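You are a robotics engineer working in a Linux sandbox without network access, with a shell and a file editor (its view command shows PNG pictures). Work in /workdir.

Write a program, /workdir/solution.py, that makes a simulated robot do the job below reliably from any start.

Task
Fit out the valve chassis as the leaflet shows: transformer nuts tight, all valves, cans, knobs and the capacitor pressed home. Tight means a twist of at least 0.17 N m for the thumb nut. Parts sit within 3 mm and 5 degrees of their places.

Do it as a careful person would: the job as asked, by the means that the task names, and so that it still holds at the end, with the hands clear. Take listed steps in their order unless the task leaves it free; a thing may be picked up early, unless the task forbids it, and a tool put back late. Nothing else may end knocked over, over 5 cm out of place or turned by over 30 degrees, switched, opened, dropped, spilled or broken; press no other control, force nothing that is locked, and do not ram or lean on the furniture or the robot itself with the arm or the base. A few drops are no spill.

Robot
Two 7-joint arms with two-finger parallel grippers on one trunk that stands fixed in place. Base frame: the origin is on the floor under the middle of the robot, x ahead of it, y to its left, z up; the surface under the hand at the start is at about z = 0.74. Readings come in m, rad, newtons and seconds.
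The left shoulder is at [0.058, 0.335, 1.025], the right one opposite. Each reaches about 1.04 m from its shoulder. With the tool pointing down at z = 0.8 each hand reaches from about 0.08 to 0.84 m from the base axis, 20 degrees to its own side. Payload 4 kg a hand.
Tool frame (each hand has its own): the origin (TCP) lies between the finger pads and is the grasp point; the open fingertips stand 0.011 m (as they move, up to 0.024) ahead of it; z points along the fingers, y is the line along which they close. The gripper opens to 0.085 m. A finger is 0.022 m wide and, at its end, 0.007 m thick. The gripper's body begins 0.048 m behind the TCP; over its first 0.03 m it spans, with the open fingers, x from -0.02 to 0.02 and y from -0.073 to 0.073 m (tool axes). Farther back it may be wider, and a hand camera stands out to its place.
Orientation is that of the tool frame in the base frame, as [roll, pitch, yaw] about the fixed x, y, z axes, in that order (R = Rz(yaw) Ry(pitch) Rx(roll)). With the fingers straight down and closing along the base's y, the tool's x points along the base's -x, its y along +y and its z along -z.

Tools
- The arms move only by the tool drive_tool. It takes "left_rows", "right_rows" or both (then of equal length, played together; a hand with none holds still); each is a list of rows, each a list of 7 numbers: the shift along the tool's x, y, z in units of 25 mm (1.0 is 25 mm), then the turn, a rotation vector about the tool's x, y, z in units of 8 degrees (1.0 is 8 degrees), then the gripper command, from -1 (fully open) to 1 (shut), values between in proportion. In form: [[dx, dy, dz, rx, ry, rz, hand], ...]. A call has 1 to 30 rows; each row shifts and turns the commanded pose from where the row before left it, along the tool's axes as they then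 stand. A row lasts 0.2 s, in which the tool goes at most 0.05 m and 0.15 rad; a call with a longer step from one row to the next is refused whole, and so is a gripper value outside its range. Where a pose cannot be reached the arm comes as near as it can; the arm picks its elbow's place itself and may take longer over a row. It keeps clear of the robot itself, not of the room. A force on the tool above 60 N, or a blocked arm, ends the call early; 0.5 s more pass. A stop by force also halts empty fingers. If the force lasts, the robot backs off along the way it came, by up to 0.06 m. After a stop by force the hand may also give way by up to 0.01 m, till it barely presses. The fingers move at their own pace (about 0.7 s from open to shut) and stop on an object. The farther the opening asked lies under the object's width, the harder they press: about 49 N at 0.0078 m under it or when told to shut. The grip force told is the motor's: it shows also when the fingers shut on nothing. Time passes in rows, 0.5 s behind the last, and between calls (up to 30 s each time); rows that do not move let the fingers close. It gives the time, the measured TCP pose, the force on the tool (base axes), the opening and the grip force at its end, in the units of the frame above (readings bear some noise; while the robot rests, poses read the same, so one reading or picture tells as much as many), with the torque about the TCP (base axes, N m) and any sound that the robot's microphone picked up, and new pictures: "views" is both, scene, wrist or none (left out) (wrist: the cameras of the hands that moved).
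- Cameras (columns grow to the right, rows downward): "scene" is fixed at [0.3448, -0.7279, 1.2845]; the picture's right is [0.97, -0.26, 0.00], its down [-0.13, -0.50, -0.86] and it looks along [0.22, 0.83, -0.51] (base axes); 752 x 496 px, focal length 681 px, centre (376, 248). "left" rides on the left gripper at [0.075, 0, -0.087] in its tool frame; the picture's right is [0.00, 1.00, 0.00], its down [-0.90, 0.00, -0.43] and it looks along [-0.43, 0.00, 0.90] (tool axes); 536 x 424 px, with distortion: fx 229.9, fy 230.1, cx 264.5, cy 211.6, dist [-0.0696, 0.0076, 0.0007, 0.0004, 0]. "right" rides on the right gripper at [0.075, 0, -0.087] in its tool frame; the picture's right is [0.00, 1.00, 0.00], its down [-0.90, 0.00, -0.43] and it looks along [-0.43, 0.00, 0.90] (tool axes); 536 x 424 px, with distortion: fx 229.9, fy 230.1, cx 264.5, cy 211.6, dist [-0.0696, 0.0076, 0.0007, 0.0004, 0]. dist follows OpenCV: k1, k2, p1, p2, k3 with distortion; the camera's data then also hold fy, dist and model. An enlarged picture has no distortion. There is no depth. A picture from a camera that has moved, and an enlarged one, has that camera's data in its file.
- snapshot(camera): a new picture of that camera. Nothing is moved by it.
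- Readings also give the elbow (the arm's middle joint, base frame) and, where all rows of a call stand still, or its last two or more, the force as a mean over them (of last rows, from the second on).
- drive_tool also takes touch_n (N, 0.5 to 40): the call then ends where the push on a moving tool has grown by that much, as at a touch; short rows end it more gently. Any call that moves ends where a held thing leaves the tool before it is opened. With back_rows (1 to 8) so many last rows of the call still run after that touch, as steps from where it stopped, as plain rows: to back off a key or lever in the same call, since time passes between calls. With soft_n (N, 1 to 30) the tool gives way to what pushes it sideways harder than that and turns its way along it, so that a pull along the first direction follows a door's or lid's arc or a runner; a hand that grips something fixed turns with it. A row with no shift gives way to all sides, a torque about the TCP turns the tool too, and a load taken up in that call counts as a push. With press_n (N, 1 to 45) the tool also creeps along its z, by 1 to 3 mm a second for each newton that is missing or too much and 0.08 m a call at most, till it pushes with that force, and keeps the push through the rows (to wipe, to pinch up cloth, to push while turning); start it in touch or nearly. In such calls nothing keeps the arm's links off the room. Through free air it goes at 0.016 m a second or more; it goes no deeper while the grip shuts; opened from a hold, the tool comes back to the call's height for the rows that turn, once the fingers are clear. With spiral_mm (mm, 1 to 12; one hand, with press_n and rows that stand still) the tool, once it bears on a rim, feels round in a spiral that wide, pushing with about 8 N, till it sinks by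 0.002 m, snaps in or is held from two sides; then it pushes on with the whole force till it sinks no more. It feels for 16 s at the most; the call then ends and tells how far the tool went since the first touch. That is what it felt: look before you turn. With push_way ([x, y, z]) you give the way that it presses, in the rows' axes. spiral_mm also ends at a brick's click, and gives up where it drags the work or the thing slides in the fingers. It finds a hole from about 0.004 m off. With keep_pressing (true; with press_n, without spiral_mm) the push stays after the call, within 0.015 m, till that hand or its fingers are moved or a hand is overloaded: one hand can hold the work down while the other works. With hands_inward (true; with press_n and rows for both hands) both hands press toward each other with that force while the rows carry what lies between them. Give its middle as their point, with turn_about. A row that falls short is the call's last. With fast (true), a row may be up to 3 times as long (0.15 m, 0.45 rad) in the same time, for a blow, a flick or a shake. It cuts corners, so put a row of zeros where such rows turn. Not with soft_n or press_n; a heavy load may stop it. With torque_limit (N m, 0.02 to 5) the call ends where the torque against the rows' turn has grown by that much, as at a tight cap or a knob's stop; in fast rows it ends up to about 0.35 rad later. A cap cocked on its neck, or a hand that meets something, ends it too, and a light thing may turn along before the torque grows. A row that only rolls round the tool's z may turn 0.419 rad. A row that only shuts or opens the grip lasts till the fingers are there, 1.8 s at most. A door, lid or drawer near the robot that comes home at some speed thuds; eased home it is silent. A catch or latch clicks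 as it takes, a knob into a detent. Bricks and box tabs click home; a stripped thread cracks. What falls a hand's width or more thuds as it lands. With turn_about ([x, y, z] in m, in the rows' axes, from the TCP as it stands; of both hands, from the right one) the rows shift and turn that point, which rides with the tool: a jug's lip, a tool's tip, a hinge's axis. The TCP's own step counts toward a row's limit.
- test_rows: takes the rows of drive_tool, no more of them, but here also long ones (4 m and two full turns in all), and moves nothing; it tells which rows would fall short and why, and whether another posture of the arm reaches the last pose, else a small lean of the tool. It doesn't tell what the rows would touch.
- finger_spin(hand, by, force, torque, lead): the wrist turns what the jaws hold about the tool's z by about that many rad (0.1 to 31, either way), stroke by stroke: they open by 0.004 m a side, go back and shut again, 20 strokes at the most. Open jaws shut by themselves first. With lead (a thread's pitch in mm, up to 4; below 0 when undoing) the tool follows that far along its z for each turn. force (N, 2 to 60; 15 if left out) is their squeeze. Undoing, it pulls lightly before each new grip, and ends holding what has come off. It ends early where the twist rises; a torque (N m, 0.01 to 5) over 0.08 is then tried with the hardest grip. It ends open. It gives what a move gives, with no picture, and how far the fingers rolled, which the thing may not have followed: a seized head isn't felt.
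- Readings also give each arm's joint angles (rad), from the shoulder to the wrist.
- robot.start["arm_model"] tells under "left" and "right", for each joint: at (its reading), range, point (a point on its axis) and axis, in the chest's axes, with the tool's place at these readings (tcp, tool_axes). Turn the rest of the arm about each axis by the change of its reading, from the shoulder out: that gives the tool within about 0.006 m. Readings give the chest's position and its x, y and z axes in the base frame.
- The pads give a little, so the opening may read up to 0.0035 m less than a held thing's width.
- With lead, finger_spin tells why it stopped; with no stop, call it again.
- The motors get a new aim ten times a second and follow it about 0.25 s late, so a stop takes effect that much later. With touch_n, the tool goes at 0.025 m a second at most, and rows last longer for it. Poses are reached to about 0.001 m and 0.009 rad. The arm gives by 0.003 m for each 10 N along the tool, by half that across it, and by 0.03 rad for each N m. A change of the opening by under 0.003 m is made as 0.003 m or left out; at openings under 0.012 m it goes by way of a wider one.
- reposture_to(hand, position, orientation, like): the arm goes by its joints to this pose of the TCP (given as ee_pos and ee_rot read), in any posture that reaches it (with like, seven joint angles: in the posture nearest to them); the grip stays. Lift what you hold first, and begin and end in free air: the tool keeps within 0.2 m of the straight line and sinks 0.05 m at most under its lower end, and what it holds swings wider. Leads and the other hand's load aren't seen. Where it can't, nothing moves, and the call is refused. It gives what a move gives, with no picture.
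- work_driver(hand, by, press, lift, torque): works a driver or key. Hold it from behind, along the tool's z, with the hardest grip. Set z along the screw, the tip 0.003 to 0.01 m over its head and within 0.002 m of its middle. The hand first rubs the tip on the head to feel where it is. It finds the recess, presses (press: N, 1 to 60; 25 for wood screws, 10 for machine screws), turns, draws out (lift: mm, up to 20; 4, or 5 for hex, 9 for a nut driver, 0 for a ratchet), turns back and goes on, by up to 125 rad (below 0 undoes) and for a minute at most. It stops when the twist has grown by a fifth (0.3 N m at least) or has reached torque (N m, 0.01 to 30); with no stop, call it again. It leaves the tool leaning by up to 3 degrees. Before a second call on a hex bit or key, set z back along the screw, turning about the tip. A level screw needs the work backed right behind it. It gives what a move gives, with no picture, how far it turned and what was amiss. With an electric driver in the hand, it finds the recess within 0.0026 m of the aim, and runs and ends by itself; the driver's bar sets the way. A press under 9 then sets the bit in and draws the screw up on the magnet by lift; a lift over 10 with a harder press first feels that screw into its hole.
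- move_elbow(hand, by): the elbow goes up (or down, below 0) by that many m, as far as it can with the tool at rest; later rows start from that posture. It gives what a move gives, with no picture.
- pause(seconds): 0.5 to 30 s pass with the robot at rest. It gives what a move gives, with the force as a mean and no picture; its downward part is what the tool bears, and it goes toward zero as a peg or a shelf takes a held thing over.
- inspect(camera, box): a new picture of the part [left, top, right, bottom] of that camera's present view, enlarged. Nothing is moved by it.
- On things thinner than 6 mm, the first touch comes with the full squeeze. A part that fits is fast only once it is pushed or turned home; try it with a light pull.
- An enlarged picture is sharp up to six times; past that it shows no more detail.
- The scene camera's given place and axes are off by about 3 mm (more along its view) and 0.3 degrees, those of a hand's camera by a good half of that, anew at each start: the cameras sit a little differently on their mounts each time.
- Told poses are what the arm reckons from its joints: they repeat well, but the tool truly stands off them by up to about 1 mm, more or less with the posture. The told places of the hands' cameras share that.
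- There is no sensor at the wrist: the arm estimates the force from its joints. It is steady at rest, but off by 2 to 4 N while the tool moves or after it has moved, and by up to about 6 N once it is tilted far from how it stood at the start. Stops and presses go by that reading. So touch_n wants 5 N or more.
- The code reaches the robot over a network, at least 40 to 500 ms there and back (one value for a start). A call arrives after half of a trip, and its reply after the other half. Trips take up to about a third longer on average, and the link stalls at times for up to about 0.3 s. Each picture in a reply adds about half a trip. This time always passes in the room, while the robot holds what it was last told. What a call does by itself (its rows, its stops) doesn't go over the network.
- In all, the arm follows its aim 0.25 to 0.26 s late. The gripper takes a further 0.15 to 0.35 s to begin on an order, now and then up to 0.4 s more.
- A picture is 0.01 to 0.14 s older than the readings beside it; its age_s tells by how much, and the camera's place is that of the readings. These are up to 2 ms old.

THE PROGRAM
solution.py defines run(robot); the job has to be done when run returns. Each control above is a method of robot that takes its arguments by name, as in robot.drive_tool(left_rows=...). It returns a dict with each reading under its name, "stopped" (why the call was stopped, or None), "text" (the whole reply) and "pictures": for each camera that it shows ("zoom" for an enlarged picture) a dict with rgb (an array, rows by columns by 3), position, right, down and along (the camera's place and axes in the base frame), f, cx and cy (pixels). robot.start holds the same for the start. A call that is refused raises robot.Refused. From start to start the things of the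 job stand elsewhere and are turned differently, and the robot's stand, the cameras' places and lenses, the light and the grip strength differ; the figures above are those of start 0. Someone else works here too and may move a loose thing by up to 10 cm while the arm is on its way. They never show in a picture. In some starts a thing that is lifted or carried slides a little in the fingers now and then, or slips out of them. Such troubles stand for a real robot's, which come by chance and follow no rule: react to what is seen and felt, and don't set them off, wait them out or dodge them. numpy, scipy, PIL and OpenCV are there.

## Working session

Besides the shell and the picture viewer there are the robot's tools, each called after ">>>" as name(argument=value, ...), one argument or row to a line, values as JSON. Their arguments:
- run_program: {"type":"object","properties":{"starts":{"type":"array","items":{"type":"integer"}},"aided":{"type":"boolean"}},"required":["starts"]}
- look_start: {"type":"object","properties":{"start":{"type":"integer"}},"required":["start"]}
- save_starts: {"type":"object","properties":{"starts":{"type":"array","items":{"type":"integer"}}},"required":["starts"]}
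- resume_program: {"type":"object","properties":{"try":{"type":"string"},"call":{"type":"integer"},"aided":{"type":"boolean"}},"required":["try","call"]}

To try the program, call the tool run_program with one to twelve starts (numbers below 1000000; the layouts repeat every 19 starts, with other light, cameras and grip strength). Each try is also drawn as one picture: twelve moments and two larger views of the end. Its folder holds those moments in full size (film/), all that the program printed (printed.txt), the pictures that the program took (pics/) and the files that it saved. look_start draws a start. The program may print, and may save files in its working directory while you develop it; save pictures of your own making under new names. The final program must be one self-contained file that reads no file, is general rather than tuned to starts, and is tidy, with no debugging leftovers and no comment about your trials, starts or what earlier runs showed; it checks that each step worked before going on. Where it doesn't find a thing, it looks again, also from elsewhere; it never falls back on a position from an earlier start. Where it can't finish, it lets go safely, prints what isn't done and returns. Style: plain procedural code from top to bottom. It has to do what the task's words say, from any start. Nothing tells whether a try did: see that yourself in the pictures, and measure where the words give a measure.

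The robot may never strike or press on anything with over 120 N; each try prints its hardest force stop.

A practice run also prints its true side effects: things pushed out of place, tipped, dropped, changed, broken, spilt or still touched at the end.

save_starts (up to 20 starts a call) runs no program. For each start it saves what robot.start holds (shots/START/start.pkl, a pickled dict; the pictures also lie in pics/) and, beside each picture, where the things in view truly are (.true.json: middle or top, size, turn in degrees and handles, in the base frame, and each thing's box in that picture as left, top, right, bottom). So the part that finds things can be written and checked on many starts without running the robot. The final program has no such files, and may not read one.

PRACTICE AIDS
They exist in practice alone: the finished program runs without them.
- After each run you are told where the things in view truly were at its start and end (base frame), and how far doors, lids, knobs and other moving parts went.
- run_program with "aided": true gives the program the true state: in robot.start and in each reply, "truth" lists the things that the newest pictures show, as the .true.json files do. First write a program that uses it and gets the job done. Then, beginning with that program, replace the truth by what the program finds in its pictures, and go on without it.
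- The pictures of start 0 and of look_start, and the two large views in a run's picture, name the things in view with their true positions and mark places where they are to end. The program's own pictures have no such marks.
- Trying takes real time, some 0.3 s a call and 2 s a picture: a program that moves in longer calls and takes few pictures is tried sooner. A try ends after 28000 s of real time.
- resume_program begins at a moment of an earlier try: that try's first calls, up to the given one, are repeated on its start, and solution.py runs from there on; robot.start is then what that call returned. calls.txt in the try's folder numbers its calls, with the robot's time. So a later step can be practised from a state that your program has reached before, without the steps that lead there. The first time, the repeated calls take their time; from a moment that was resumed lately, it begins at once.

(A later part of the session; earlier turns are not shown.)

>>> run_program(
  starts=[448,449,450,451,452,453,454,455,456,457,458,459],
)

```text
start 448: the program ran to its end; ended at 1197 s after 445 calls; force stops 0; side effects: none; picture: runs/054_start448/film.png
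truly, at the start (base frame, m): valve chassis middle [0.528, 0.115, 0.785], turned -65.0 degrees; mains transformer middle [0.756, 0.463, 0.758], turned 178.0 degrees; small valve middle [0.688, -0.177, 0.749], turned 79.0 degrees; small valve middle [0.753, -0.198, 0.749], turned -91.0 degrees; small valve middle [0.482, -0.288, 0.749], turned 132.0 degrees; tall valve middle [0.744, -0.28, 0.751], turned 74.0 degrees; tall valve middle [0.738, -0.114, 0.751], turned 176.0 degrees; tall valve middle [0.729, -0.327, 0.751], turned 133.0 degrees; large valve middle [0.506, -0.384, 0.755], turned 120.0 degrees; copper coil can middle [0.795, 0.365, 0.753], turned -121.0 degrees; copper coil can middle [0.674, 0.521, 0.753], turned 72.0 degrees; smoothing capacitor middle [0.516, 0.571, 0.755], turned 88.0 degrees; screening can middle [0.828, -0.164, 0.753], turned -132.0 degrees; screening can middle [0.73, 0.029, 0.753], turned 168.0 degrees; screening can middle [0.741, -0.38, 0.753], turned 135.0 degrees; control knob middle [0.715, 0.143, 0.749], turned -50.0 degrees
truly, at the end (base frame, m): valve chassis middle [0.528, 0.115, 0.785], turned -64.0 degrees; mains transformer middle [0.506, 0.223, 0.804], turned -65.0 degrees; small valve middle [0.509, 0.15, 0.813], turned -87.0 degrees; small valve middle [0.578, 0.005, 0.813], turned -87.0 degrees; small valve middle [0.544, 0.078, 0.813], turned -72.0 degrees; tall valve middle [0.584, 0.119, 0.824], turned -131.0 degrees; tall valve middle [0.627, 0.029, 0.824], turned -115.0 degrees; tall valve middle [0.605, 0.074, 0.824], turned -87.0 degrees; large valve middle [0.559, 0.171, 0.832], turned -88.0 degrees; copper coil can middle [0.561, 0.041, 0.816], turned -172.0 degrees; copper coil can middle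 [0.526, 0.114, 0.816], turned 56.0 degrees; smoothing capacitor middle [0.433, 0.189, 0.82], turned 147.0 degrees; screening can middle [0.544, 0.078, 0.816], turned -95.0 degrees; screening can middle [0.578, 0.005, 0.816], turned 130.0 degrees; screening can middle [0.509, 0.15, 0.816], turned -110.0 degrees; control knob middle [0.52, 0.0, 0.799], turned -45.0 degrees
Setback: the jaws did not close on a nut.

start 449: the program ran to its end; ended at 1208 s after 449 calls; force stops 0; side effects: none; picture: runs/054_start449/film.png
truly, at the start (base frame, m): valve chassis middle [0.572, 0.131, 0.785], turned -177.0 degrees; mains transformer middle [0.788, 0.356, 0.758], turned 110.0 degrees; small valve middle [0.736, -0.289, 0.749], turned 76.0 degrees; small valve middle [0.554, -0.338, 0.749], turned 111.0 degrees; small valve middle [0.639, -0.394, 0.749], turned 68.0 degrees; tall valve middle [0.748, -0.158, 0.751], turned 88.0 degrees; tall valve middle [0.524, -0.056, 0.751], turned -135.0 degrees; tall valve middle [0.757, -0.231, 0.751], turned -101.0 degrees; large valve middle [0.735, -0.071, 0.755], turned 133.0 degrees; copper coil can middle [0.852, 0.515, 0.753], turned 22.0 degrees; copper coil can middle [0.883, 0.42, 0.753], turned 122.0 degrees; smoothing capacitor middle [0.469, 0.473, 0.755], turned -167.0 degrees; screening can middle [0.492, -0.156, 0.753], turned 68.0 degrees; screening can middle [0.797, -0.412, 0.753], turned 60.0 degrees; screening can middle [0.84, -0.277, 0.753], turned -81.0 degrees; control knob middle [0.696, 0.461, 0.749], turned 106.0 degrees
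truly, at the end (base frame, m): valve chassis middle [0.572, 0.131, 0.785], turned -177.0 degrees; mains transformer middle [0.682, 0.112, 0.804], turned 3.0 degrees; small valve middle [0.612, 0.135, 0.813], turned -126.0 degrees; tall valve middle [0.455, 0.073, 0.824], turned -82.0 degrees; tall valve middle [0.555, 0.078, 0.824], turned -94.0 degrees; tall valve middle [0.505, 0.076, 0.824], turned -94.0 degrees; large valve middle [0.613, 0.082, 0.832], turned -106.0 degrees; copper coil can middle [0.572, 0.133, 0.816], turned 90.0 degrees; copper coil can middle [0.492, 0.129, 0.816], turned 53.0 degrees; smoothing capacitor middle [0.677, 0.191, 0.82], turned 124.0 degrees; screening can middle [0.612, 0.135, 0.816], turned -146.0 degrees; screening can middle [0.532, 0.131, 0.816], turned -154.0 degrees; screening can middle [0.452, 0.127, 0.816], turned -106.0 degrees; control knob middle [0.549, 0.187, 0.799], turned 39.0 degrees; control knob middle [0.469, 0.183, 0.799], turned -53.0 degrees; thumb nut middle [0.683, 0.085, 0.827], turned -16.0 degrees
Setback: the jaws did not close on a transformer.

start 450: the program ran to its end; ended at 1293 s after 466 calls; force stops 0; side effects: none; picture: runs/054_start450/film.png
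truly, at the start (base frame, m): valve chassis middle [0.59, 0.0, 0.785], turned -90.0 degrees; mains transformer middle [0.702, 0.471, 0.758], turned 108.0 degrees; small valve middle [0.746, -0.099, 0.749], turned -145.0 degrees; small valve middle [0.791, -0.381, 0.749], turned 85.0 degrees; small valve middle [0.478, -0.273, 0.749], turned 108.0 degrees; tall valve middle [0.718, 0.091, 0.751], turned 120.0 degrees; tall valve middle [0.685, -0.44, 0.751], turned -149.0 degrees; tall valve middle [0.479, -0.187, 0.751], turned -125.0 degrees; large valve middle [0.391, -0.234, 0.755], turned 167.0 degrees; copper coil can middle [0.684, 0.254, 0.753], turned 39.0 degrees; copper coil can middle [0.499, 0.415, 0.753], turned 89.0 degrees; smoothing capacitor middle [0.372, 0.369, 0.755], turned 60.0 degrees; screening can middle [0.724, -0.201, 0.753], turned -35.0 degrees; screening can middle [0.717, -0.386, 0.753], turned -8.0 degrees; screening can middle [0.869, -0.382, 0.753], turned 9.0 degrees; control knob middle [0.405, 0.255, 0.749], turned 97.0 degrees
truly, at the end (base frame, m): valve chassis middle [0.59, 0.0, 0.785], turned -90.0 degrees; mains transformer middle [0.615, 0.109, 0.804], turned 90.0 degrees; small valve middle [0.588, -0.119, 0.813], turned 127.0 degrees; small valve middle [0.588, 0.041, 0.813], turned -97.0 degrees; tall valve middle [0.642, -0.069, 0.824], turned 146.0 degrees; tall valve middle [0.642, -0.119, 0.824], turned -113.0 degrees; tall valve middle [0.642, -0.019, 0.824], turned 158.0 degrees; large valve middle [0.641, 0.039, 0.832], turned -98.0 degrees; copper coil can middle [0.588, 0.0, 0.816], turned -150.0 degrees; copper coil can middle [0.588, -0.08, 0.816], turned 167.0 degrees; smoothing capacitor middle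 [0.535, 0.108, 0.82], turned 135.0 degrees; screening can middle [0.588, -0.04, 0.816], turned -120.0 degrees; screening can middle [0.588, 0.04, 0.816], turned -119.0 degrees; screening can middle [0.588, -0.12, 0.816], turned 105.0 degrees; control knob middle [0.533, -0.02, 0.799], turned 77.0 degrees; control knob middle [0.533, -0.1, 0.799], turned 31.0 degrees
Setback: the jaws did not close on a coil can.

start 451: the program ran to its end; ended at 1241 s after 428 calls; force stops 0; side effects: none; picture: runs/054_start451/film.png
truly, at the start (base frame, m): valve chassis middle [0.498, 0.107, 0.785], turned -6.0 degrees; mains transformer middle [0.477, 0.299, 0.758], turned -29.0 degrees; small valve middle [0.489, -0.059, 0.749], turned 159.0 degrees; small valve middle [0.607, -0.333, 0.749], turned 100.0 degrees; small valve middle [0.585, -0.022, 0.749], turned 64.0 degrees; tall valve middle [0.804, -0.168, 0.751], turned 87.0 degrees; tall valve middle [0.694, -0.323, 0.751], turned -87.0 degrees; tall valve middle [0.755, -0.209, 0.751], turned 13.0 degrees; large valve middle [0.798, -0.078, 0.755], turned 98.0 degrees; copper coil can middle [0.48, 0.533, 0.753], turned -143.0 degrees; copper coil can middle [0.743, 0.118, 0.753], turned 145.0 degrees; smoothing capacitor middle [0.473, 0.631, 0.755], turned 36.0 degrees; screening can middle [0.404, -0.071, 0.753], turned 169.0 degrees; screening can middle [0.699, -0.123, 0.769], turned -98.0 degrees; screening can middle [0.747, -0.004, 0.753], turned -48.0 degrees; control knob middle [0.691, 0.565, 0.749], turned 99.0 degrees
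truly, at the end (base frame, m): valve chassis middle [0.498, 0.107, 0.785], turned -6.0 degrees; mains transformer middle [0.393, 0.144, 0.804], turned 174.0 degrees; small valve middle [0.538, 0.101, 0.813], turned -88.0 degrees; small valve middle [0.458, 0.109, 0.813], turned -133.0 degrees; small valve middle [0.617, 0.093, 0.813], turned -119.0 degrees; tall valve middle [0.623, 0.147, 0.824], turned -89.0 degrees; tall valve middle [0.523, 0.157, 0.824], turned -89.0 degrees; tall valve middle [0.573, 0.152, 0.824], turned -89.0 degrees; large valve middle [0.466, 0.163, 0.832], turned -88.0 degrees; copper coil can middle [0.498, 0.105, 0.816], turned 114.0 degrees; copper coil can middle [0.577, 0.097, 0.816], turned 56.0 degrees; smoothing capacitor middle [0.385, 0.065, 0.82], turned 144.0 degrees; screening can middle [0.538, 0.101, 0.816], turned 144.0 degrees; screening can middle [0.458, 0.109, 0.816], turned -57.0 degrees; screening can middle [0.617, 0.093, 0.816], turned -140.0 degrees; control knob middle [0.592, 0.04, 0.799], turned 105.0 degrees

start 452: the program ran to its end; ended at 1235 s after 472 calls; force stops 0; side effects: none; picture: runs/054_start452/film.png
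truly, at the start (base frame, m): valve chassis middle [0.593, 0.096, 0.785], turned -90.0 degrees; mains transformer middle [0.719, 0.457, 0.758], turned -85.0 degrees; small valve middle [0.497, -0.141, 0.749], turned 179.0 degrees; small valve middle [0.638, -0.397, 0.749], turned -157.0 degrees; small valve middle [0.675, -0.144, 0.749], turned 168.0 degrees; tall valve middle [0.513, -0.261, 0.751], turned 175.0 degrees; tall valve middle [0.733, -0.103, 0.751], turned -63.0 degrees; tall valve middle [0.705, -0.372, 0.751], turned -47.0 degrees; large valve middle [0.342, -0.091, 0.755], turned -170.0 degrees; copper coil can middle [0.464, 0.505, 0.753], turned 133.0 degrees; copper coil can middle [0.485, 0.3, 0.753], turned -4.0 degrees; smoothing capacitor middle [0.655, 0.328, 0.755], turned 117.0 degrees; screening can middle [0.914, -0.147, 0.753], turned 131.0 degrees; screening can middle [0.812, -0.152, 0.769], turned -114.0 degrees; screening can middle [0.778, -0.225, 0.753], turned 87.0 degrees; control knob middle [0.74, 0.229, 0.749], turned 18.0 degrees
truly, at the end (base frame, m): valve chassis middle [0.593, 0.096, 0.785], turned -90.0 degrees; mains transformer middle [0.619, 0.204, 0.804], turned -90.0 degrees; small valve middle [0.591, 0.056, 0.813], turned -97.0 degrees; small valve middle [0.591, -0.024, 0.813], turned -97.0 degrees; tall valve middle [0.644, -0.024, 0.824], turned 146.0 degrees; tall valve middle [0.645, 0.026, 0.824], turned -114.0 degrees; tall valve middle [0.645, 0.076, 0.824], turned -112.0 degrees; large valve middle [0.644, 0.134, 0.832], turned -83.0 degrees; copper coil can middle [0.591, 0.016, 0.816], turned 152.0 degrees; copper coil can middle [0.591, 0.096, 0.816], turned 147.0 degrees; smoothing capacitor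 middle [0.538, 0.203, 0.82], turned 136.0 degrees; screening can middle [0.591, -0.024, 0.816], turned -119.0 degrees; screening can middle [0.591, 0.136, 0.816], turned -76.0 degrees; screening can middle [0.591, 0.056, 0.816], turned -124.0 degrees; control knob middle [0.536, -0.004, 0.799], turned 1.0 degrees; control knob middle [0.536, 0.076, 0.799], turned 147.0 degrees
Setback: the small valve is no longer where it was.

start 453: the program ran to its end; ended at 1341 s after 455 calls; force stops 0; side effects: none; picture: runs/054_start453/film.png
truly, at the start (base frame, m): valve chassis middle [0.478, 0.227, 0.785], turned 18.0 degrees; mains transformer middle [0.756, 0.637, 0.758], turned -86.0 degrees; small valve middle [0.739, 0.077, 0.749], turned 93.0 degrees; small valve middle [0.762, -0.24, 0.749], turned -153.0 degrees; small valve middle [0.721, -0.224, 0.749], turned 129.0 degrees; tall valve middle [0.503, -0.075, 0.751], turned 171.0 degrees; tall valve middle [0.767, -0.105, 0.751], turned -125.0 degrees; tall valve middle [0.696, 0.031, 0.751], turned 111.0 degrees; large valve middle [0.516, -0.274, 0.755], turned -134.0 degrees; copper coil can middle [0.677, 0.523, 0.753], turned -28.0 degrees; copper coil can middle [0.416, 0.577, 0.753], turned -128.0 degrees; smoothing capacitor middle [0.38, 0.453, 0.755], turned -32.0 degrees; screening can middle [0.792, -0.003, 0.753], turned -24.0 degrees; screening can middle [0.697, 0.146, 0.753], turned -60.0 degrees; screening can middle [0.71, -0.12, 0.753], turned 27.0 degrees; control knob middle [0.444, 0.381, 0.749], turned 173.0 degrees
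truly, at the end (base frame, m): valve chassis middle [0.478, 0.227, 0.785], turned 18.0 degrees; mains transformer middle [0.367, 0.218, 0.804], turned 18.0 degrees; small valve middle [0.516, 0.237, 0.813], turned -80.0 degrees; small valve middle [0.592, 0.262, 0.813], turned -95.0 degrees; tall valve middle [0.481, 0.282, 0.824], turned -80.0 degrees; tall valve middle [0.576, 0.313, 0.824], turned -65.0 degrees; tall valve middle [0.528, 0.297, 0.824], turned 150.0 degrees; large valve middle [0.425, 0.264, 0.832], turned -80.0 degrees; copper coil can middle [0.478, 0.225, 0.816], turned 136.0 degrees; copper coil can middle [0.554, 0.249, 0.816], turned 138.0 degrees; smoothing capacitor middle [0.391, 0.141, 0.82], turned 153.0 degrees; screening can middle [0.592, 0.262, 0.816], turned -117.0 degrees; screening can middle [0.516, 0.237, 0.816], turned 153.0 degrees; screening can middle [0.44, 0.213, 0.816], turned -132.0 degrees; control knob middle [0.59, 0.203, 0.799], turned 121.0 degrees; control knob middle [0.514, 0.179, 0.799], turned 138.0 degrees

start 454: the program ran to its end; ended at 1253 s after 438 calls; force stops 0; side effects: none; picture: runs/054_start454/film.png
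truly, at the start (base frame, m): valve chassis middle [0.533, 0.15, 0.785], turned 179.0 degrees; mains transformer middle [0.856, 0.422, 0.758], turned -12.0 degrees; small valve middle [0.541, -0.247, 0.749], turned -14.0 degrees; small valve middle [0.749, -0.049, 0.749], turned 168.0 degrees; small valve middle [0.73, 0.023, 0.749], turned -48.0 degrees; tall valve middle [0.641, -0.023, 0.751], turned -22.0 degrees; tall valve middle [0.682, 0.041, 0.751], turned 124.0 degrees; tall valve middle [0.746, -0.159, 0.751], turned -88.0 degrees; large valve middle [0.477, -0.381, 0.755], turned -76.0 degrees; copper coil can middle [0.638, 0.296, 0.753], turned 44.0 degrees; copper coil can middle [0.732, 0.3, 0.753], turned 131.0 degrees; smoothing capacitor middle [0.614, 0.566, 0.755], turned 4.0 degrees; screening can middle [0.513, -0.008, 0.753], turned -26.0 degrees; screening can middle [0.419, -0.054, 0.753], turned 43.0 degrees; screening can middle [0.894, -0.235, 0.753], turned 158.0 degrees; control knob middle [0.427, 0.364, 0.749], turned 162.0 degrees
truly, at the end (base frame, m): valve chassis middle [0.533, 0.151, 0.785], turned 179.0 degrees; mains transformer middle [0.641, 0.121, 0.804], turned -1.0 degrees; small valve middle [0.413, 0.155, 0.813], turned -114.0 degrees; small valve middle [0.573, 0.152, 0.813], turned -129.0 degrees; tall valve middle [0.512, 0.099, 0.824], turned -99.0 degrees; tall valve middle [0.412, 0.101, 0.824], turned 156.0 degrees; tall valve middle [0.462, 0.1, 0.824], turned -99.0 degrees; large valve middle [0.57, 0.098, 0.832], turned -99.0 degrees; copper coil can middle [0.453, 0.154, 0.816], turned 60.0 degrees; copper coil can middle [0.533, 0.153, 0.816], turned 119.0 degrees; smoothing capacitor middle [0.641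, 0.201, 0.821], turned 133.0 degrees; screening can middle [0.573, 0.152, 0.816], turned -152.0 degrees; screening can middle [0.493, 0.153, 0.816], turned 149.0 degrees; screening can middle [0.413, 0.155, 0.816], turned -135.0 degrees; control knob middle [0.514, 0.208, 0.799], turned -128.0 degrees; control knob middle [0.435, 0.21, 0.799], turned 54.0 degrees

start 455: the program ran to its end; ended at 1301 s after 467 calls; force stops 0; side effects: none; picture: runs/054_start455/film.png
truly, at the start (base frame, m): valve chassis middle [0.558, -0.012, 0.785], turned -1.0 degrees; mains transformer middle [0.662, 0.139, 0.758], turned -10.0 degrees; small valve middle [0.786, -0.412, 0.749], turned -64.0 degrees; small valve middle [0.853, -0.354, 0.749], turned 161.0 degrees; small valve middle [0.755, -0.36, 0.749], turned 134.0 degrees; tall valve middle [0.768, -0.028, 0.751], turned -118.0 degrees; tall valve middle [0.656, -0.482, 0.751], turned -77.0 degrees; tall valve middle [0.68, -0.335, 0.785], turned -90.0 degrees; large valve middle [0.484, -0.303, 0.755], turned 121.0 degrees; copper coil can middle [0.445, 0.136, 0.753], turned -153.0 degrees; copper coil can middle [0.746, 0.397, 0.753], turned 55.0 degrees; smoothing capacitor middle [0.785, 0.277, 0.755], turned -22.0 degrees; screening can middle [0.782, -0.313, 0.753], turned -168.0 degrees; screening can middle [0.671, -0.143, 0.753], turned -156.0 degrees; screening can middle [0.785, -0.202, 0.753], turned -87.0 degrees; control knob middle [0.509, 0.368, 0.749], turned 64.0 degrees
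truly, at the end (base frame, m): valve chassis middle [0.558, -0.012, 0.785], turned -1.0 degrees; mains transformer middle [0.451, 0.017, 0.804], turned 178.0 degrees; small valve middle [0.517, -0.013, 0.813], turned -129.0 degrees; small valve middle [0.677, -0.017, 0.813], turned -129.0 degrees; small valve middle [0.598, -0.015, 0.813], turned -100.0 degrees; tall valve middle [0.679, 0.037, 0.824], turned -111.0 degrees; tall valve middle [0.628, 0.039, 0.824], turned -99.0 degrees; tall valve middle [0.579, 0.039, 0.824], turned -51.0 degrees; large valve middle [0.52, 0.041, 0.832], turned -98.0 degrees; copper coil can middle [0.638, -0.016, 0.816], turned -121.0 degrees; copper coil can middle [0.558, -0.014, 0.816], turned 119.0 degrees; smoothing capacitor middle [0.448, -0.063, 0.82], turned -156.0 degrees; screening can middle [0.518, -0.013, 0.816], turned -152.0 degrees; screening can middle [0.598, -0.015, 0.816], turned -152.0 degrees; screening can middle [0.677, -0.017, 0.816], turned -123.0 degrees; control knob middle [0.656, -0.071, 0.799], turned 82.0 degrees
Setback: the jaws did not close on a capacitor.

start 456: the program ran to its end; ended at 1242 s after 417 calls; force stops 0; side effects: none; picture: runs/054_start456/film.png
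truly, at the start (base frame, m): valve chassis middle [0.501, 0.113, 0.785], turned -25.0 degrees; mains transformer middle [0.465, 0.385, 0.758], turned 105.0 degrees; small valve middle [0.691, -0.149, 0.749], turned -67.0 degrees; small valve middle [0.557, -0.062, 0.749], turned -121.0 degrees; small valve middle [0.492, -0.157, 0.749], turned 144.0 degrees; tall valve middle [0.636, -0.053, 0.751], turned 53.0 degrees; tall valve middle [0.769, 0.176, 0.751], turned -60.0 degrees; tall valve middle [0.749, -0.289, 0.751], turned 79.0 degrees; large valve middle [0.707, -0.202, 0.755], turned -34.0 degrees; copper coil can middle [0.594, 0.305, 0.753], turned -7.0 degrees; copper coil can middle [0.527, 0.346, 0.753], turned -176.0 degrees; smoothing capacitor middle [0.688, 0.335, 0.755], turned 72.0 degrees; screening can middle [0.755, -0.054, 0.753], turned 115.0 degrees; screening can middle [0.824, -0.148, 0.753], turned -110.0 degrees; screening can middle [0.724, 0.049, 0.753], turned 45.0 degrees; control knob middle [0.821, 0.428, 0.749], turned -37.0 degrees
truly, at the end (base frame, m): valve chassis middle [0.501, 0.114, 0.785], turned -25.0 degrees; mains transformer middle [0.415, 0.183, 0.804], turned 155.0 degrees; small valve middle [0.609, 0.061, 0.813], turned -138.0 degrees; small valve middle [0.536, 0.095, 0.813], turned 131.0 degrees; small valve middle [0.464, 0.129, 0.813], turned 162.0 degrees; tall valve middle [0.631, 0.11, 0.824], turned -104.0 degrees; tall valve middle [0.586, 0.131, 0.824], turned -112.0 degrees; tall valve middle [0.541, 0.152, 0.824], turned -93.0 degrees; large valve middle [0.488, 0.177, 0.832], turned 179.0 degrees; copper coil can middle [0.5, 0.112, 0.816], turned 95.0 degrees; copper coil can middle [0.573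, 0.078, 0.816], turned -156.0 degrees; smoothing capacitor middle [0.38, 0.11, 0.82], turned 140.0 degrees; screening can middle [0.536, 0.095, 0.816], turned 125.0 degrees; screening can middle [0.609, 0.061, 0.816], turned -152.0 degrees; screening can middle [0.464, 0.129, 0.816], turned 128.0 degrees; control knob middle [0.567, 0.02, 0.799], turned -28.0 degrees

start 457: the program ran to its end; ended at 1161 s after 422 calls; force stops 0; side effects: none; picture: runs/054_start457/film.png
truly, at the start (base frame, m): valve chassis middle [0.495, 0.169, 0.785], turned 6.0 degrees; mains transformer middle [0.744, 0.549, 0.758], turned 105.0 degrees; small valve middle [0.618, -0.305, 0.749], turned 53.0 degrees; small valve middle [0.781, -0.007, 0.749], turned -94.0 degrees; small valve middle [0.785, -0.235, 0.749], turned 27.0 degrees; tall valve middle [0.535, -0.308, 0.751], turned -122.0 degrees; tall valve middle [0.704, -0.236, 0.751], turned -101.0 degrees; tall valve middle [0.487, -0.031, 0.751], turned -112.0 degrees; large valve middle [0.4, -0.117, 0.755], turned -84.0 degrees; copper coil can middle [0.478, 0.433, 0.753], turned 34.0 degrees; copper coil can middle [0.724, 0.232, 0.753], turned -10.0 degrees; smoothing capacitor middle [0.689, 0.425, 0.755], turned -84.0 degrees; screening can middle [0.723, -0.341, 0.753], turned -126.0 degrees; screening can middle [0.492, -0.131, 0.753], turned 143.0 degrees; screening can middle [0.724, -0.157, 0.753], turned -143.0 degrees; control knob middle [0.5, 0.346, 0.749], turned -28.0 degrees
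truly, at the end (base frame, m): valve chassis middle [0.494, 0.169, 0.785], turned 6.0 degrees; mains transformer middle [0.385, 0.182, 0.804], turned -173.0 degrees; small valve middle [0.455, 0.163, 0.813], turned -120.0 degrees; small valve middle [0.534, 0.171, 0.813], turned -92.0 degrees; small valve middle [0.614, 0.18, 0.813], turned -93.0 degrees; tall valve middle [0.608, 0.234, 0.824], turned -90.0 degrees; tall valve middle [0.508, 0.223, 0.824], turned -76.0 degrees; tall valve middle [0.558, 0.228, 0.824], turned -76.0 degrees; large valve middle [0.451, 0.216, 0.832], turned 164.0 degrees; copper coil can middle [0.574, 0.176, 0.816], turned 126.0 degrees; copper coil can middle [0.495, 0.167, 0.816], turned 126.0 degrees; smoothing capacitor middle [0.393, 0.103, 0.82], turned 135.0 degrees; screening can middle [0.534, 0.171, 0.816], turned -159.0 degrees; screening can middle [0.455, 0.162, 0.816], turned 156.0 degrees; screening can middle [0.614, 0.18, 0.816], turned -129.0 degrees; control knob middle [0.6, 0.123, 0.799], turned -51.0 degrees

start 458: the program ran to its end; ended at 1270 s after 420 calls; force stops 0; side effects: none; picture: runs/054_start458/film.png
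truly, at the start (base frame, m): valve chassis middle [0.59, 0.1, 0.785], turned -90.0 degrees; mains transformer middle [0.681, 0.383, 0.758], turned -94.0 degrees; small valve middle [0.414, -0.037, 0.749], turned 122.0 degrees; small valve middle [0.717, 0.057, 0.749], turned 85.0 degrees; small valve middle [0.721, -0.113, 0.749], turned 119.0 degrees; tall valve middle [0.719, -0.041, 0.751], turned 75.0 degrees; tall valve middle [0.64, -0.393, 0.751], turned -79.0 degrees; tall valve middle [0.746, -0.206, 0.751], turned 93.0 degrees; large valve middle [0.404, 0.023, 0.755], turned 138.0 degrees; copper coil can middle [0.656, 0.458, 0.753], turned -173.0 degrees; copper coil can middle [0.458, 0.171, 0.753], turned 87.0 degrees; smoothing capacitor middle [0.734, 0.177, 0.755], turned 32.0 degrees; screening can middle [0.4, -0.341, 0.753], turned -150.0 degrees; screening can middle [0.825, -0.268, 0.753], turned 0.0 degrees; screening can middle [0.81, -0.137, 0.753], turned -41.0 degrees; control knob middle [0.547, 0.592, 0.749], turned -58.0 degrees
truly, at the end (base frame, m): valve chassis middle [0.59, 0.1, 0.785], turned -90.0 degrees; mains transformer middle [0.616, 0.208, 0.804], turned -90.0 degrees; small valve middle [0.588, 0.14, 0.813], turned -83.0 degrees; small valve middle [0.588, -0.02, 0.813], turned 132.0 degrees; small valve middle [0.588, 0.06, 0.813], turned -97.0 degrees; tall valve middle [0.642, -0.02, 0.824], turned -98.0 degrees; tall valve middle [0.642, 0.08, 0.824], turned -112.0 degrees; tall valve middle [0.642, 0.03, 0.824], turned -113.0 degrees; large valve middle [0.642, 0.138, 0.832], turned -82.0 degrees; copper coil can middle [0.588, 0.02, 0.816], turned 148.0 degrees; copper coil can middle [0.588, 0.1, 0.816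], turned -161.0 degrees; smoothing capacitor middle [0.536, 0.208, 0.82], turned 135.0 degrees; screening can middle [0.588, 0.06, 0.816], turned -129.0 degrees; screening can middle [0.588, 0.14, 0.816], turned -105.0 degrees; screening can middle [0.588, -0.02, 0.816], turned -118.0 degrees; control knob middle [0.533, 0.08, 0.799], turned -78.0 degrees

start 459: the program ran to its end; ended at 1656 s after 677 calls; force stops 0; side effects: vc coil1 on the floor; vc store0 on the floor; picture: runs/054_start459/film.png
truly, at the start (base frame, m): valve chassis middle [0.647, -0.003, 0.785], turned -106.0 degrees; mains transformer middle [0.694, 0.471, 0.758], turned 85.0 degrees; small valve middle [0.789, -0.361, 0.749], turned 99.0 degrees; small valve middle [0.482, 0.009, 0.749], turned -173.0 degrees; small valve middle [0.72, -0.434, 0.749], turned 142.0 degrees; tall valve middle [0.506, -0.183, 0.751], turned -16.0 degrees; tall valve middle [0.75, -0.474, 0.751], turned -149.0 degrees; tall valve middle [0.75, -0.326, 0.751], turned -118.0 degrees; large valve middle [0.814, -0.461, 0.755], turned -124.0 degrees; copper coil can middle [0.715, 0.395, 0.753], turned 64.0 degrees; copper coil can middle [0.392, 0.246, 0.753], turned 61.0 degrees; smoothing capacitor middle [0.609, 0.183, 0.756], turned -66.0 degrees; screening can middle [0.447, -0.332, 0.753], turned -64.0 degrees; screening can middle [0.75, -0.225, 0.753], turned 78.0 degrees; screening can middle [0.527, -0.504, 0.753], turned -41.0 degrees; control knob middle [0.478, 0.264, 0.749], turned 0.0 degrees
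truly, at the end (base frame, m): valve chassis middle [0.647, -0.003, 0.785], turned -105.0 degrees; mains transformer middle [0.7, 0.094, 0.804], turned -105.0 degrees; small valve middle [0.789, -0.361, 0.749], turned 99.0 degrees; small valve middle [0.482, 0.009, 0.749], turned -173.0 degrees; small valve middle [0.72, -0.434, 0.749], turned 142.0 degrees; tall valve middle [0.506, -0.183, 0.751], turned -16.0 degrees; tall valve middle [0.75, -0.474, 0.751], turned -149.0 degrees; tall valve middle [0.75, -0.326, 0.751], turned -118.0 degrees; large valve middle [0.814, -0.461, 0.755], turned -124.0 degrees; copper coil can middle [0.617, 0.419, 0.753], turned 168.0 degrees; copper coil can middle [0.384, 0.706, 0.028], turned -43.0 degrees; smoothing capacitor middle [0.228, 0.426, 0.016], turned 10.0 degrees; screening can middle [0.447, -0.332, 0.753], turned -64.0 degrees; screening can middle [0.75, -0.225, 0.753], turned 78.0 degrees; screening can middle [0.527, -0.504, 0.753], turned -41.0 degrees; control knob middle [0.478, 0.264, 0.749], turned 0.0 degrees
Setback: the transformer slipped out of the fingers.
Setback: the jaws did not close on a nut.
Setback: the nut slipped out of the fingers.
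Setback: the nut slipped out of the fingers.
Setback: the nut had to be tipped over.
Setback: the nut slipped out of the fingers.
Setback: the nut had to be tipped over.
Setback: the nut had to be tipped over.
Setback: no loose capacitor is to be seen.
Setback: no loose capacitor is to be seen.
Setback: no loose capacitor is to be seen.
Setback: no loose capacitor is to be seen.
Setback: no loose capacitor is to be seen.
Setback: no loose capacitor is to be seen.
Setback: no loose capacitor is to be seen.
Setback: no loose capacitor is to be seen.
Setback: no loose capacitor is to be seen.
Setback: no loose capacitor is to be seen.
Setback: no loose capacitor is to be seen.
Setback: no loose capacitor is to be seen.
Not done: capacitor.
Not done: large valve.
Not done: tall valve.
Not done: tall valve.
Not done: tall valve.
Not done: small valve.
Not done: small valve.
Not done: small valve.
Not done: screening can.
Not done: screening can.
Not done: screening can.
Not done: coil can.
Not done: coil can.
Not done: knob.
Not done: knob.
```

```bash
cd /workdir; ls runs/054_start459/film; ls runs/054_start459/pics | wc -l; sed -n 1,130p runs/054_start459/calls.txt | awk '{printf "%s:%s:%s  ", $1,$2,$4} NR%6==0{print ""}'
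```

```text
00_0s.png
01_25s.png
02_58s.png
03_112s.png
04_178s.png
05_328s.png
06_484s.png
07_628s.png
08_810s.png
09_1099s.png
10_1367s.png
11_1656s.png
768
1:2.4:move_elbow  2:8.6:drive_tool  3:8.7:inspect  4:9.0:inspect  5:11.6:drive_tool  6:11.8:inspect  
7:12.1:inspect  8:13.7:drive_tool  9:13.9:inspect  10:14.2:inspect  11:16.5:drive_tool  12:16.7:inspect  
13:17.0:inspect  14:19.5:drive_tool  15:19.7:inspect  16:20.0:inspect  17:21.6:drive_tool  18:21.8:inspect  
19:22.1:inspect  20:24.7:drive_tool  21:24.9:inspect  22:25.2:inspect  23:27.6:drive_tool  24:27.8:inspect  
25:28.1:inspect  26:30.5:drive_tool  27:30.7:inspect  28:31.0:inspect  29:39.9:drive_tool  30:40.1:inspect  
31:46.7:drive_tool  32:46.9:inspect  33:51.5:drive_tool  34:51.7:inspect  35:58.1:drive_tool  36:58.4:inspect  
37:85.3:drive_tool  38:85.5:inspect  39:87.4:drive_tool  40:89.7:drive_tool  41:92.2:drive_tool  42:94.1:drive_tool  
43:97.1:drive_tool  44:100.8:drive_tool  45:101.0:inspect  46:101.3:inspect  47:104.0:drive_tool  48:104.1:inspect  
49:104.4:inspect  50:106.6:drive_tool  51:106.8:inspect  52:107.1:inspect  53:109.5:drive_tool  54:109.7:inspect  
55:110.0:inspect  56:112.3:drive_tool  57:112.5:inspect  58:112.8:inspect  59:115.2:drive_tool  60:115.4:inspect  
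61:115.7:inspect  62:118.2:drive_tool  63:118.4:inspect  64:118.7:inspect  65:121.4:drive_tool  66:121.5:inspect  
67:121.9:inspect  68:123.5:drive_tool  69:123.7:inspect  70:124.0:inspect  71:157.0:drive_tool  72:157.2:inspect  
73:159.3:drive_tool  74:161.6:drive_tool  75:163.6:drive_tool  76:165.4:drive_tool  77:171.9:drive_tool  78:172.1:inspect  
79:173.1:drive_tool  80:174.0:drive_tool  81:177.6:drive_tool  82:179.0:drive_tool  83:180.5:drive_tool  84:182.5:drive_tool  
85:182.7:inspect  86:184.2:drive_tool  87:186.3:drive_tool  88:187.8:drive_tool  89:190.4:drive_tool  90:194.2:drive_tool  
91:194.4:inspect  92:195.4:drive_tool  93:196.3:drive_tool  94:198.0:drive_tool  95:201.1:drive_tool  96:202.4:drive_tool  
97:203.5:drive_tool  98:204.3:drive_tool  99:267.9:finger_spin  100:327.9:finger_spin  101:328.8:drive_tool  102:392.6:finger_spin  
103:393.8:drive_tool  104:396.6:drive_tool  105:396.8:inspect  106:398.9:drive_tool  107:401.2:drive_tool  108:402.7:drive_tool  
109:404.0:drive_tool  110:405.1:drive_tool  111:408.8:drive_tool  112:409.0:inspect  113:409.3:inspect  114:411.2:move_elbow  
115:413.7:drive_tool  116:413.9:inspect  117:414.2:inspect  118:416.7:drive_tool  119:416.9:inspect  120:417.2:inspect  
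121:419.7:drive_tool  122:419.9:inspect  123:420.2:inspect  124:422.7:drive_tool  125:422.9:inspect  126:423.2:inspect  
127:425.6:drive_tool  128:425.8:inspect  129:426.1:inspect  130:428.8:drive_tool  
```

View /workdir/runs/054_start459/film.png

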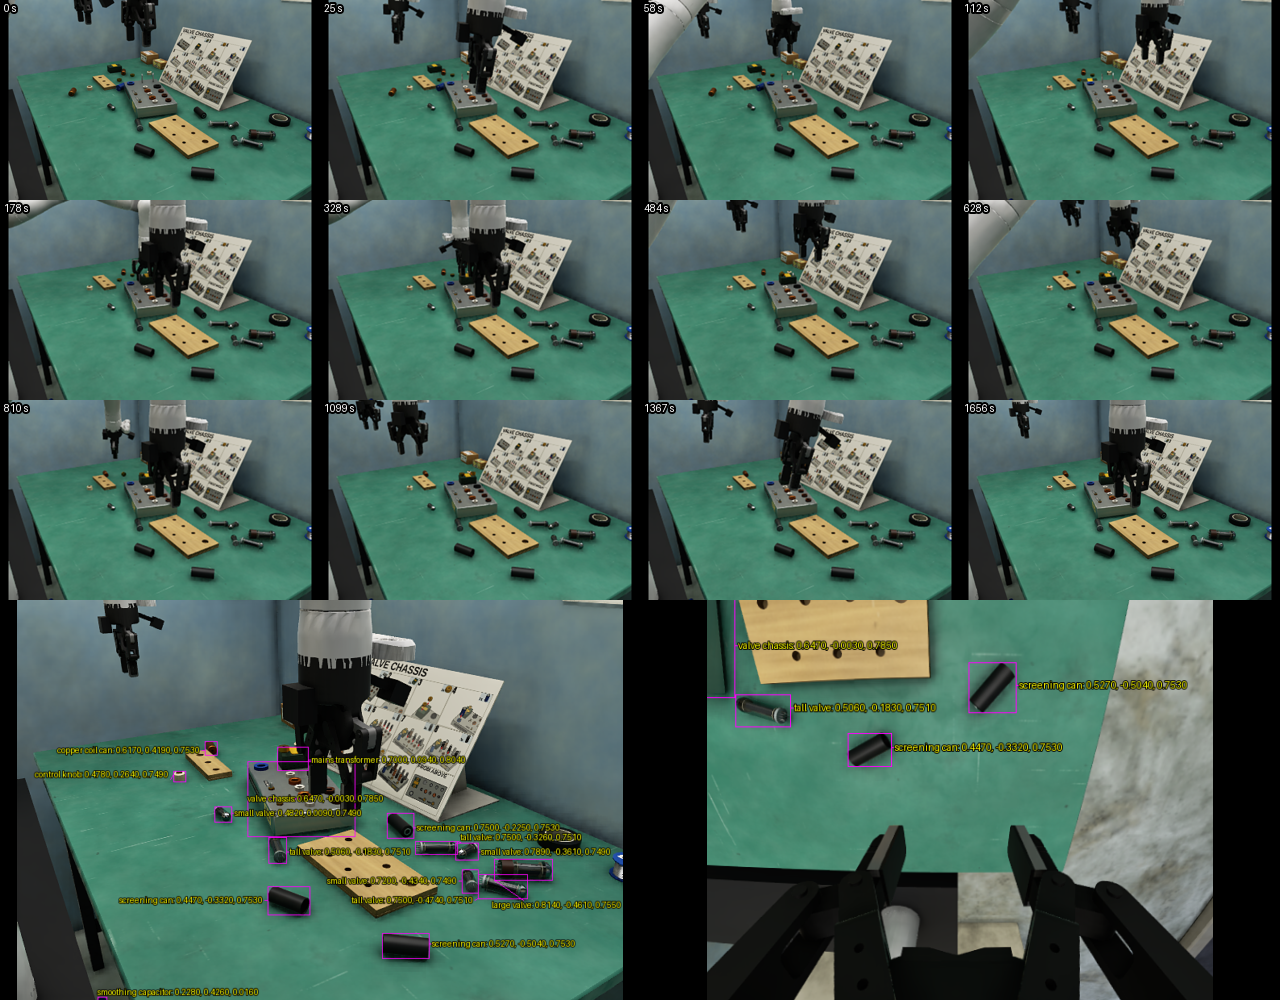

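```bash
cd /workdir && sed -n 36,48p runs/054_start459/calls.txt; ls runs/054_start459/pics | sort -n | grep png | sed -n 18,50p | tr '\n' ' '; python3 - <<'EOF'
import cv2,numpy as np
a=cv2.imread('runs/054_start459/film/02_58s.png');b=cv2.imread('runs/054_start459/film/03_112s.png')
cv2.imwrite('tmp/m.png',np.vstack([cv2.resize(x[100:330,20:480],None,fx=2.4,fy=2.4,interpolation=cv2.INTER_CUBIC) for x in (a,b)]))
EOF
cat tmp/seep.py
```

```text
36 58.4 s inspect
37 85.3 s drive_tool
38 85.5 s inspect
39 87.4 s drive_tool
40 89.7 s drive_tool
41 92.2 s drive_tool
42 94.1 s drive_tool
43 97.1 s drive_tool
44 100.8 s drive_tool
45 101.0 s inspect
46 101.3 s inspect
47 104.0 s drive_tool
48 104.1 s inspect
028_zoom.png 029_zoom.png 032_zoom.png 033_zoom.png 036_zoom.png 039_zoom.png 041_zoom.png 044_zoom.png 047_zoom.png 056_zoom.png 057_zoom.png 059_zoom.png 060_zoom.png 063_zoom.png 064_zoom.png 066_zoom.png 067_zoom.png 070_zoom.png 071_zoom.png 073_zoom.png 074_zoom.png 077_zoom.png 078_zoom.png 080_zoom.png 081_zoom.png 083_zoom.png 084_zoom.png 087_zoom.png 094_zoom.png 102_zoom.png 109_zoom.png 127_zoom.png 134_zoom.png exec(open('/workdir/tmp/dev.py').read())
# seep.py RUNDIR n n n ... pictures of a plain run side by side
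L=[];r=sys.argv[1]
for n in sys.argv[2:]:
    im=cv2.imread(f'/workdir/runs/{r}/pics/{int(n):03d}_zoom.png')[:,:,::-1];im=cv2.resize(im,(536,424),interpolation=cv2.INTER_AREA).copy();cv2.putText(im,n,(4,16),0,.55,(255,255,0),1);L.append(im)
show(grid(L,3))
```

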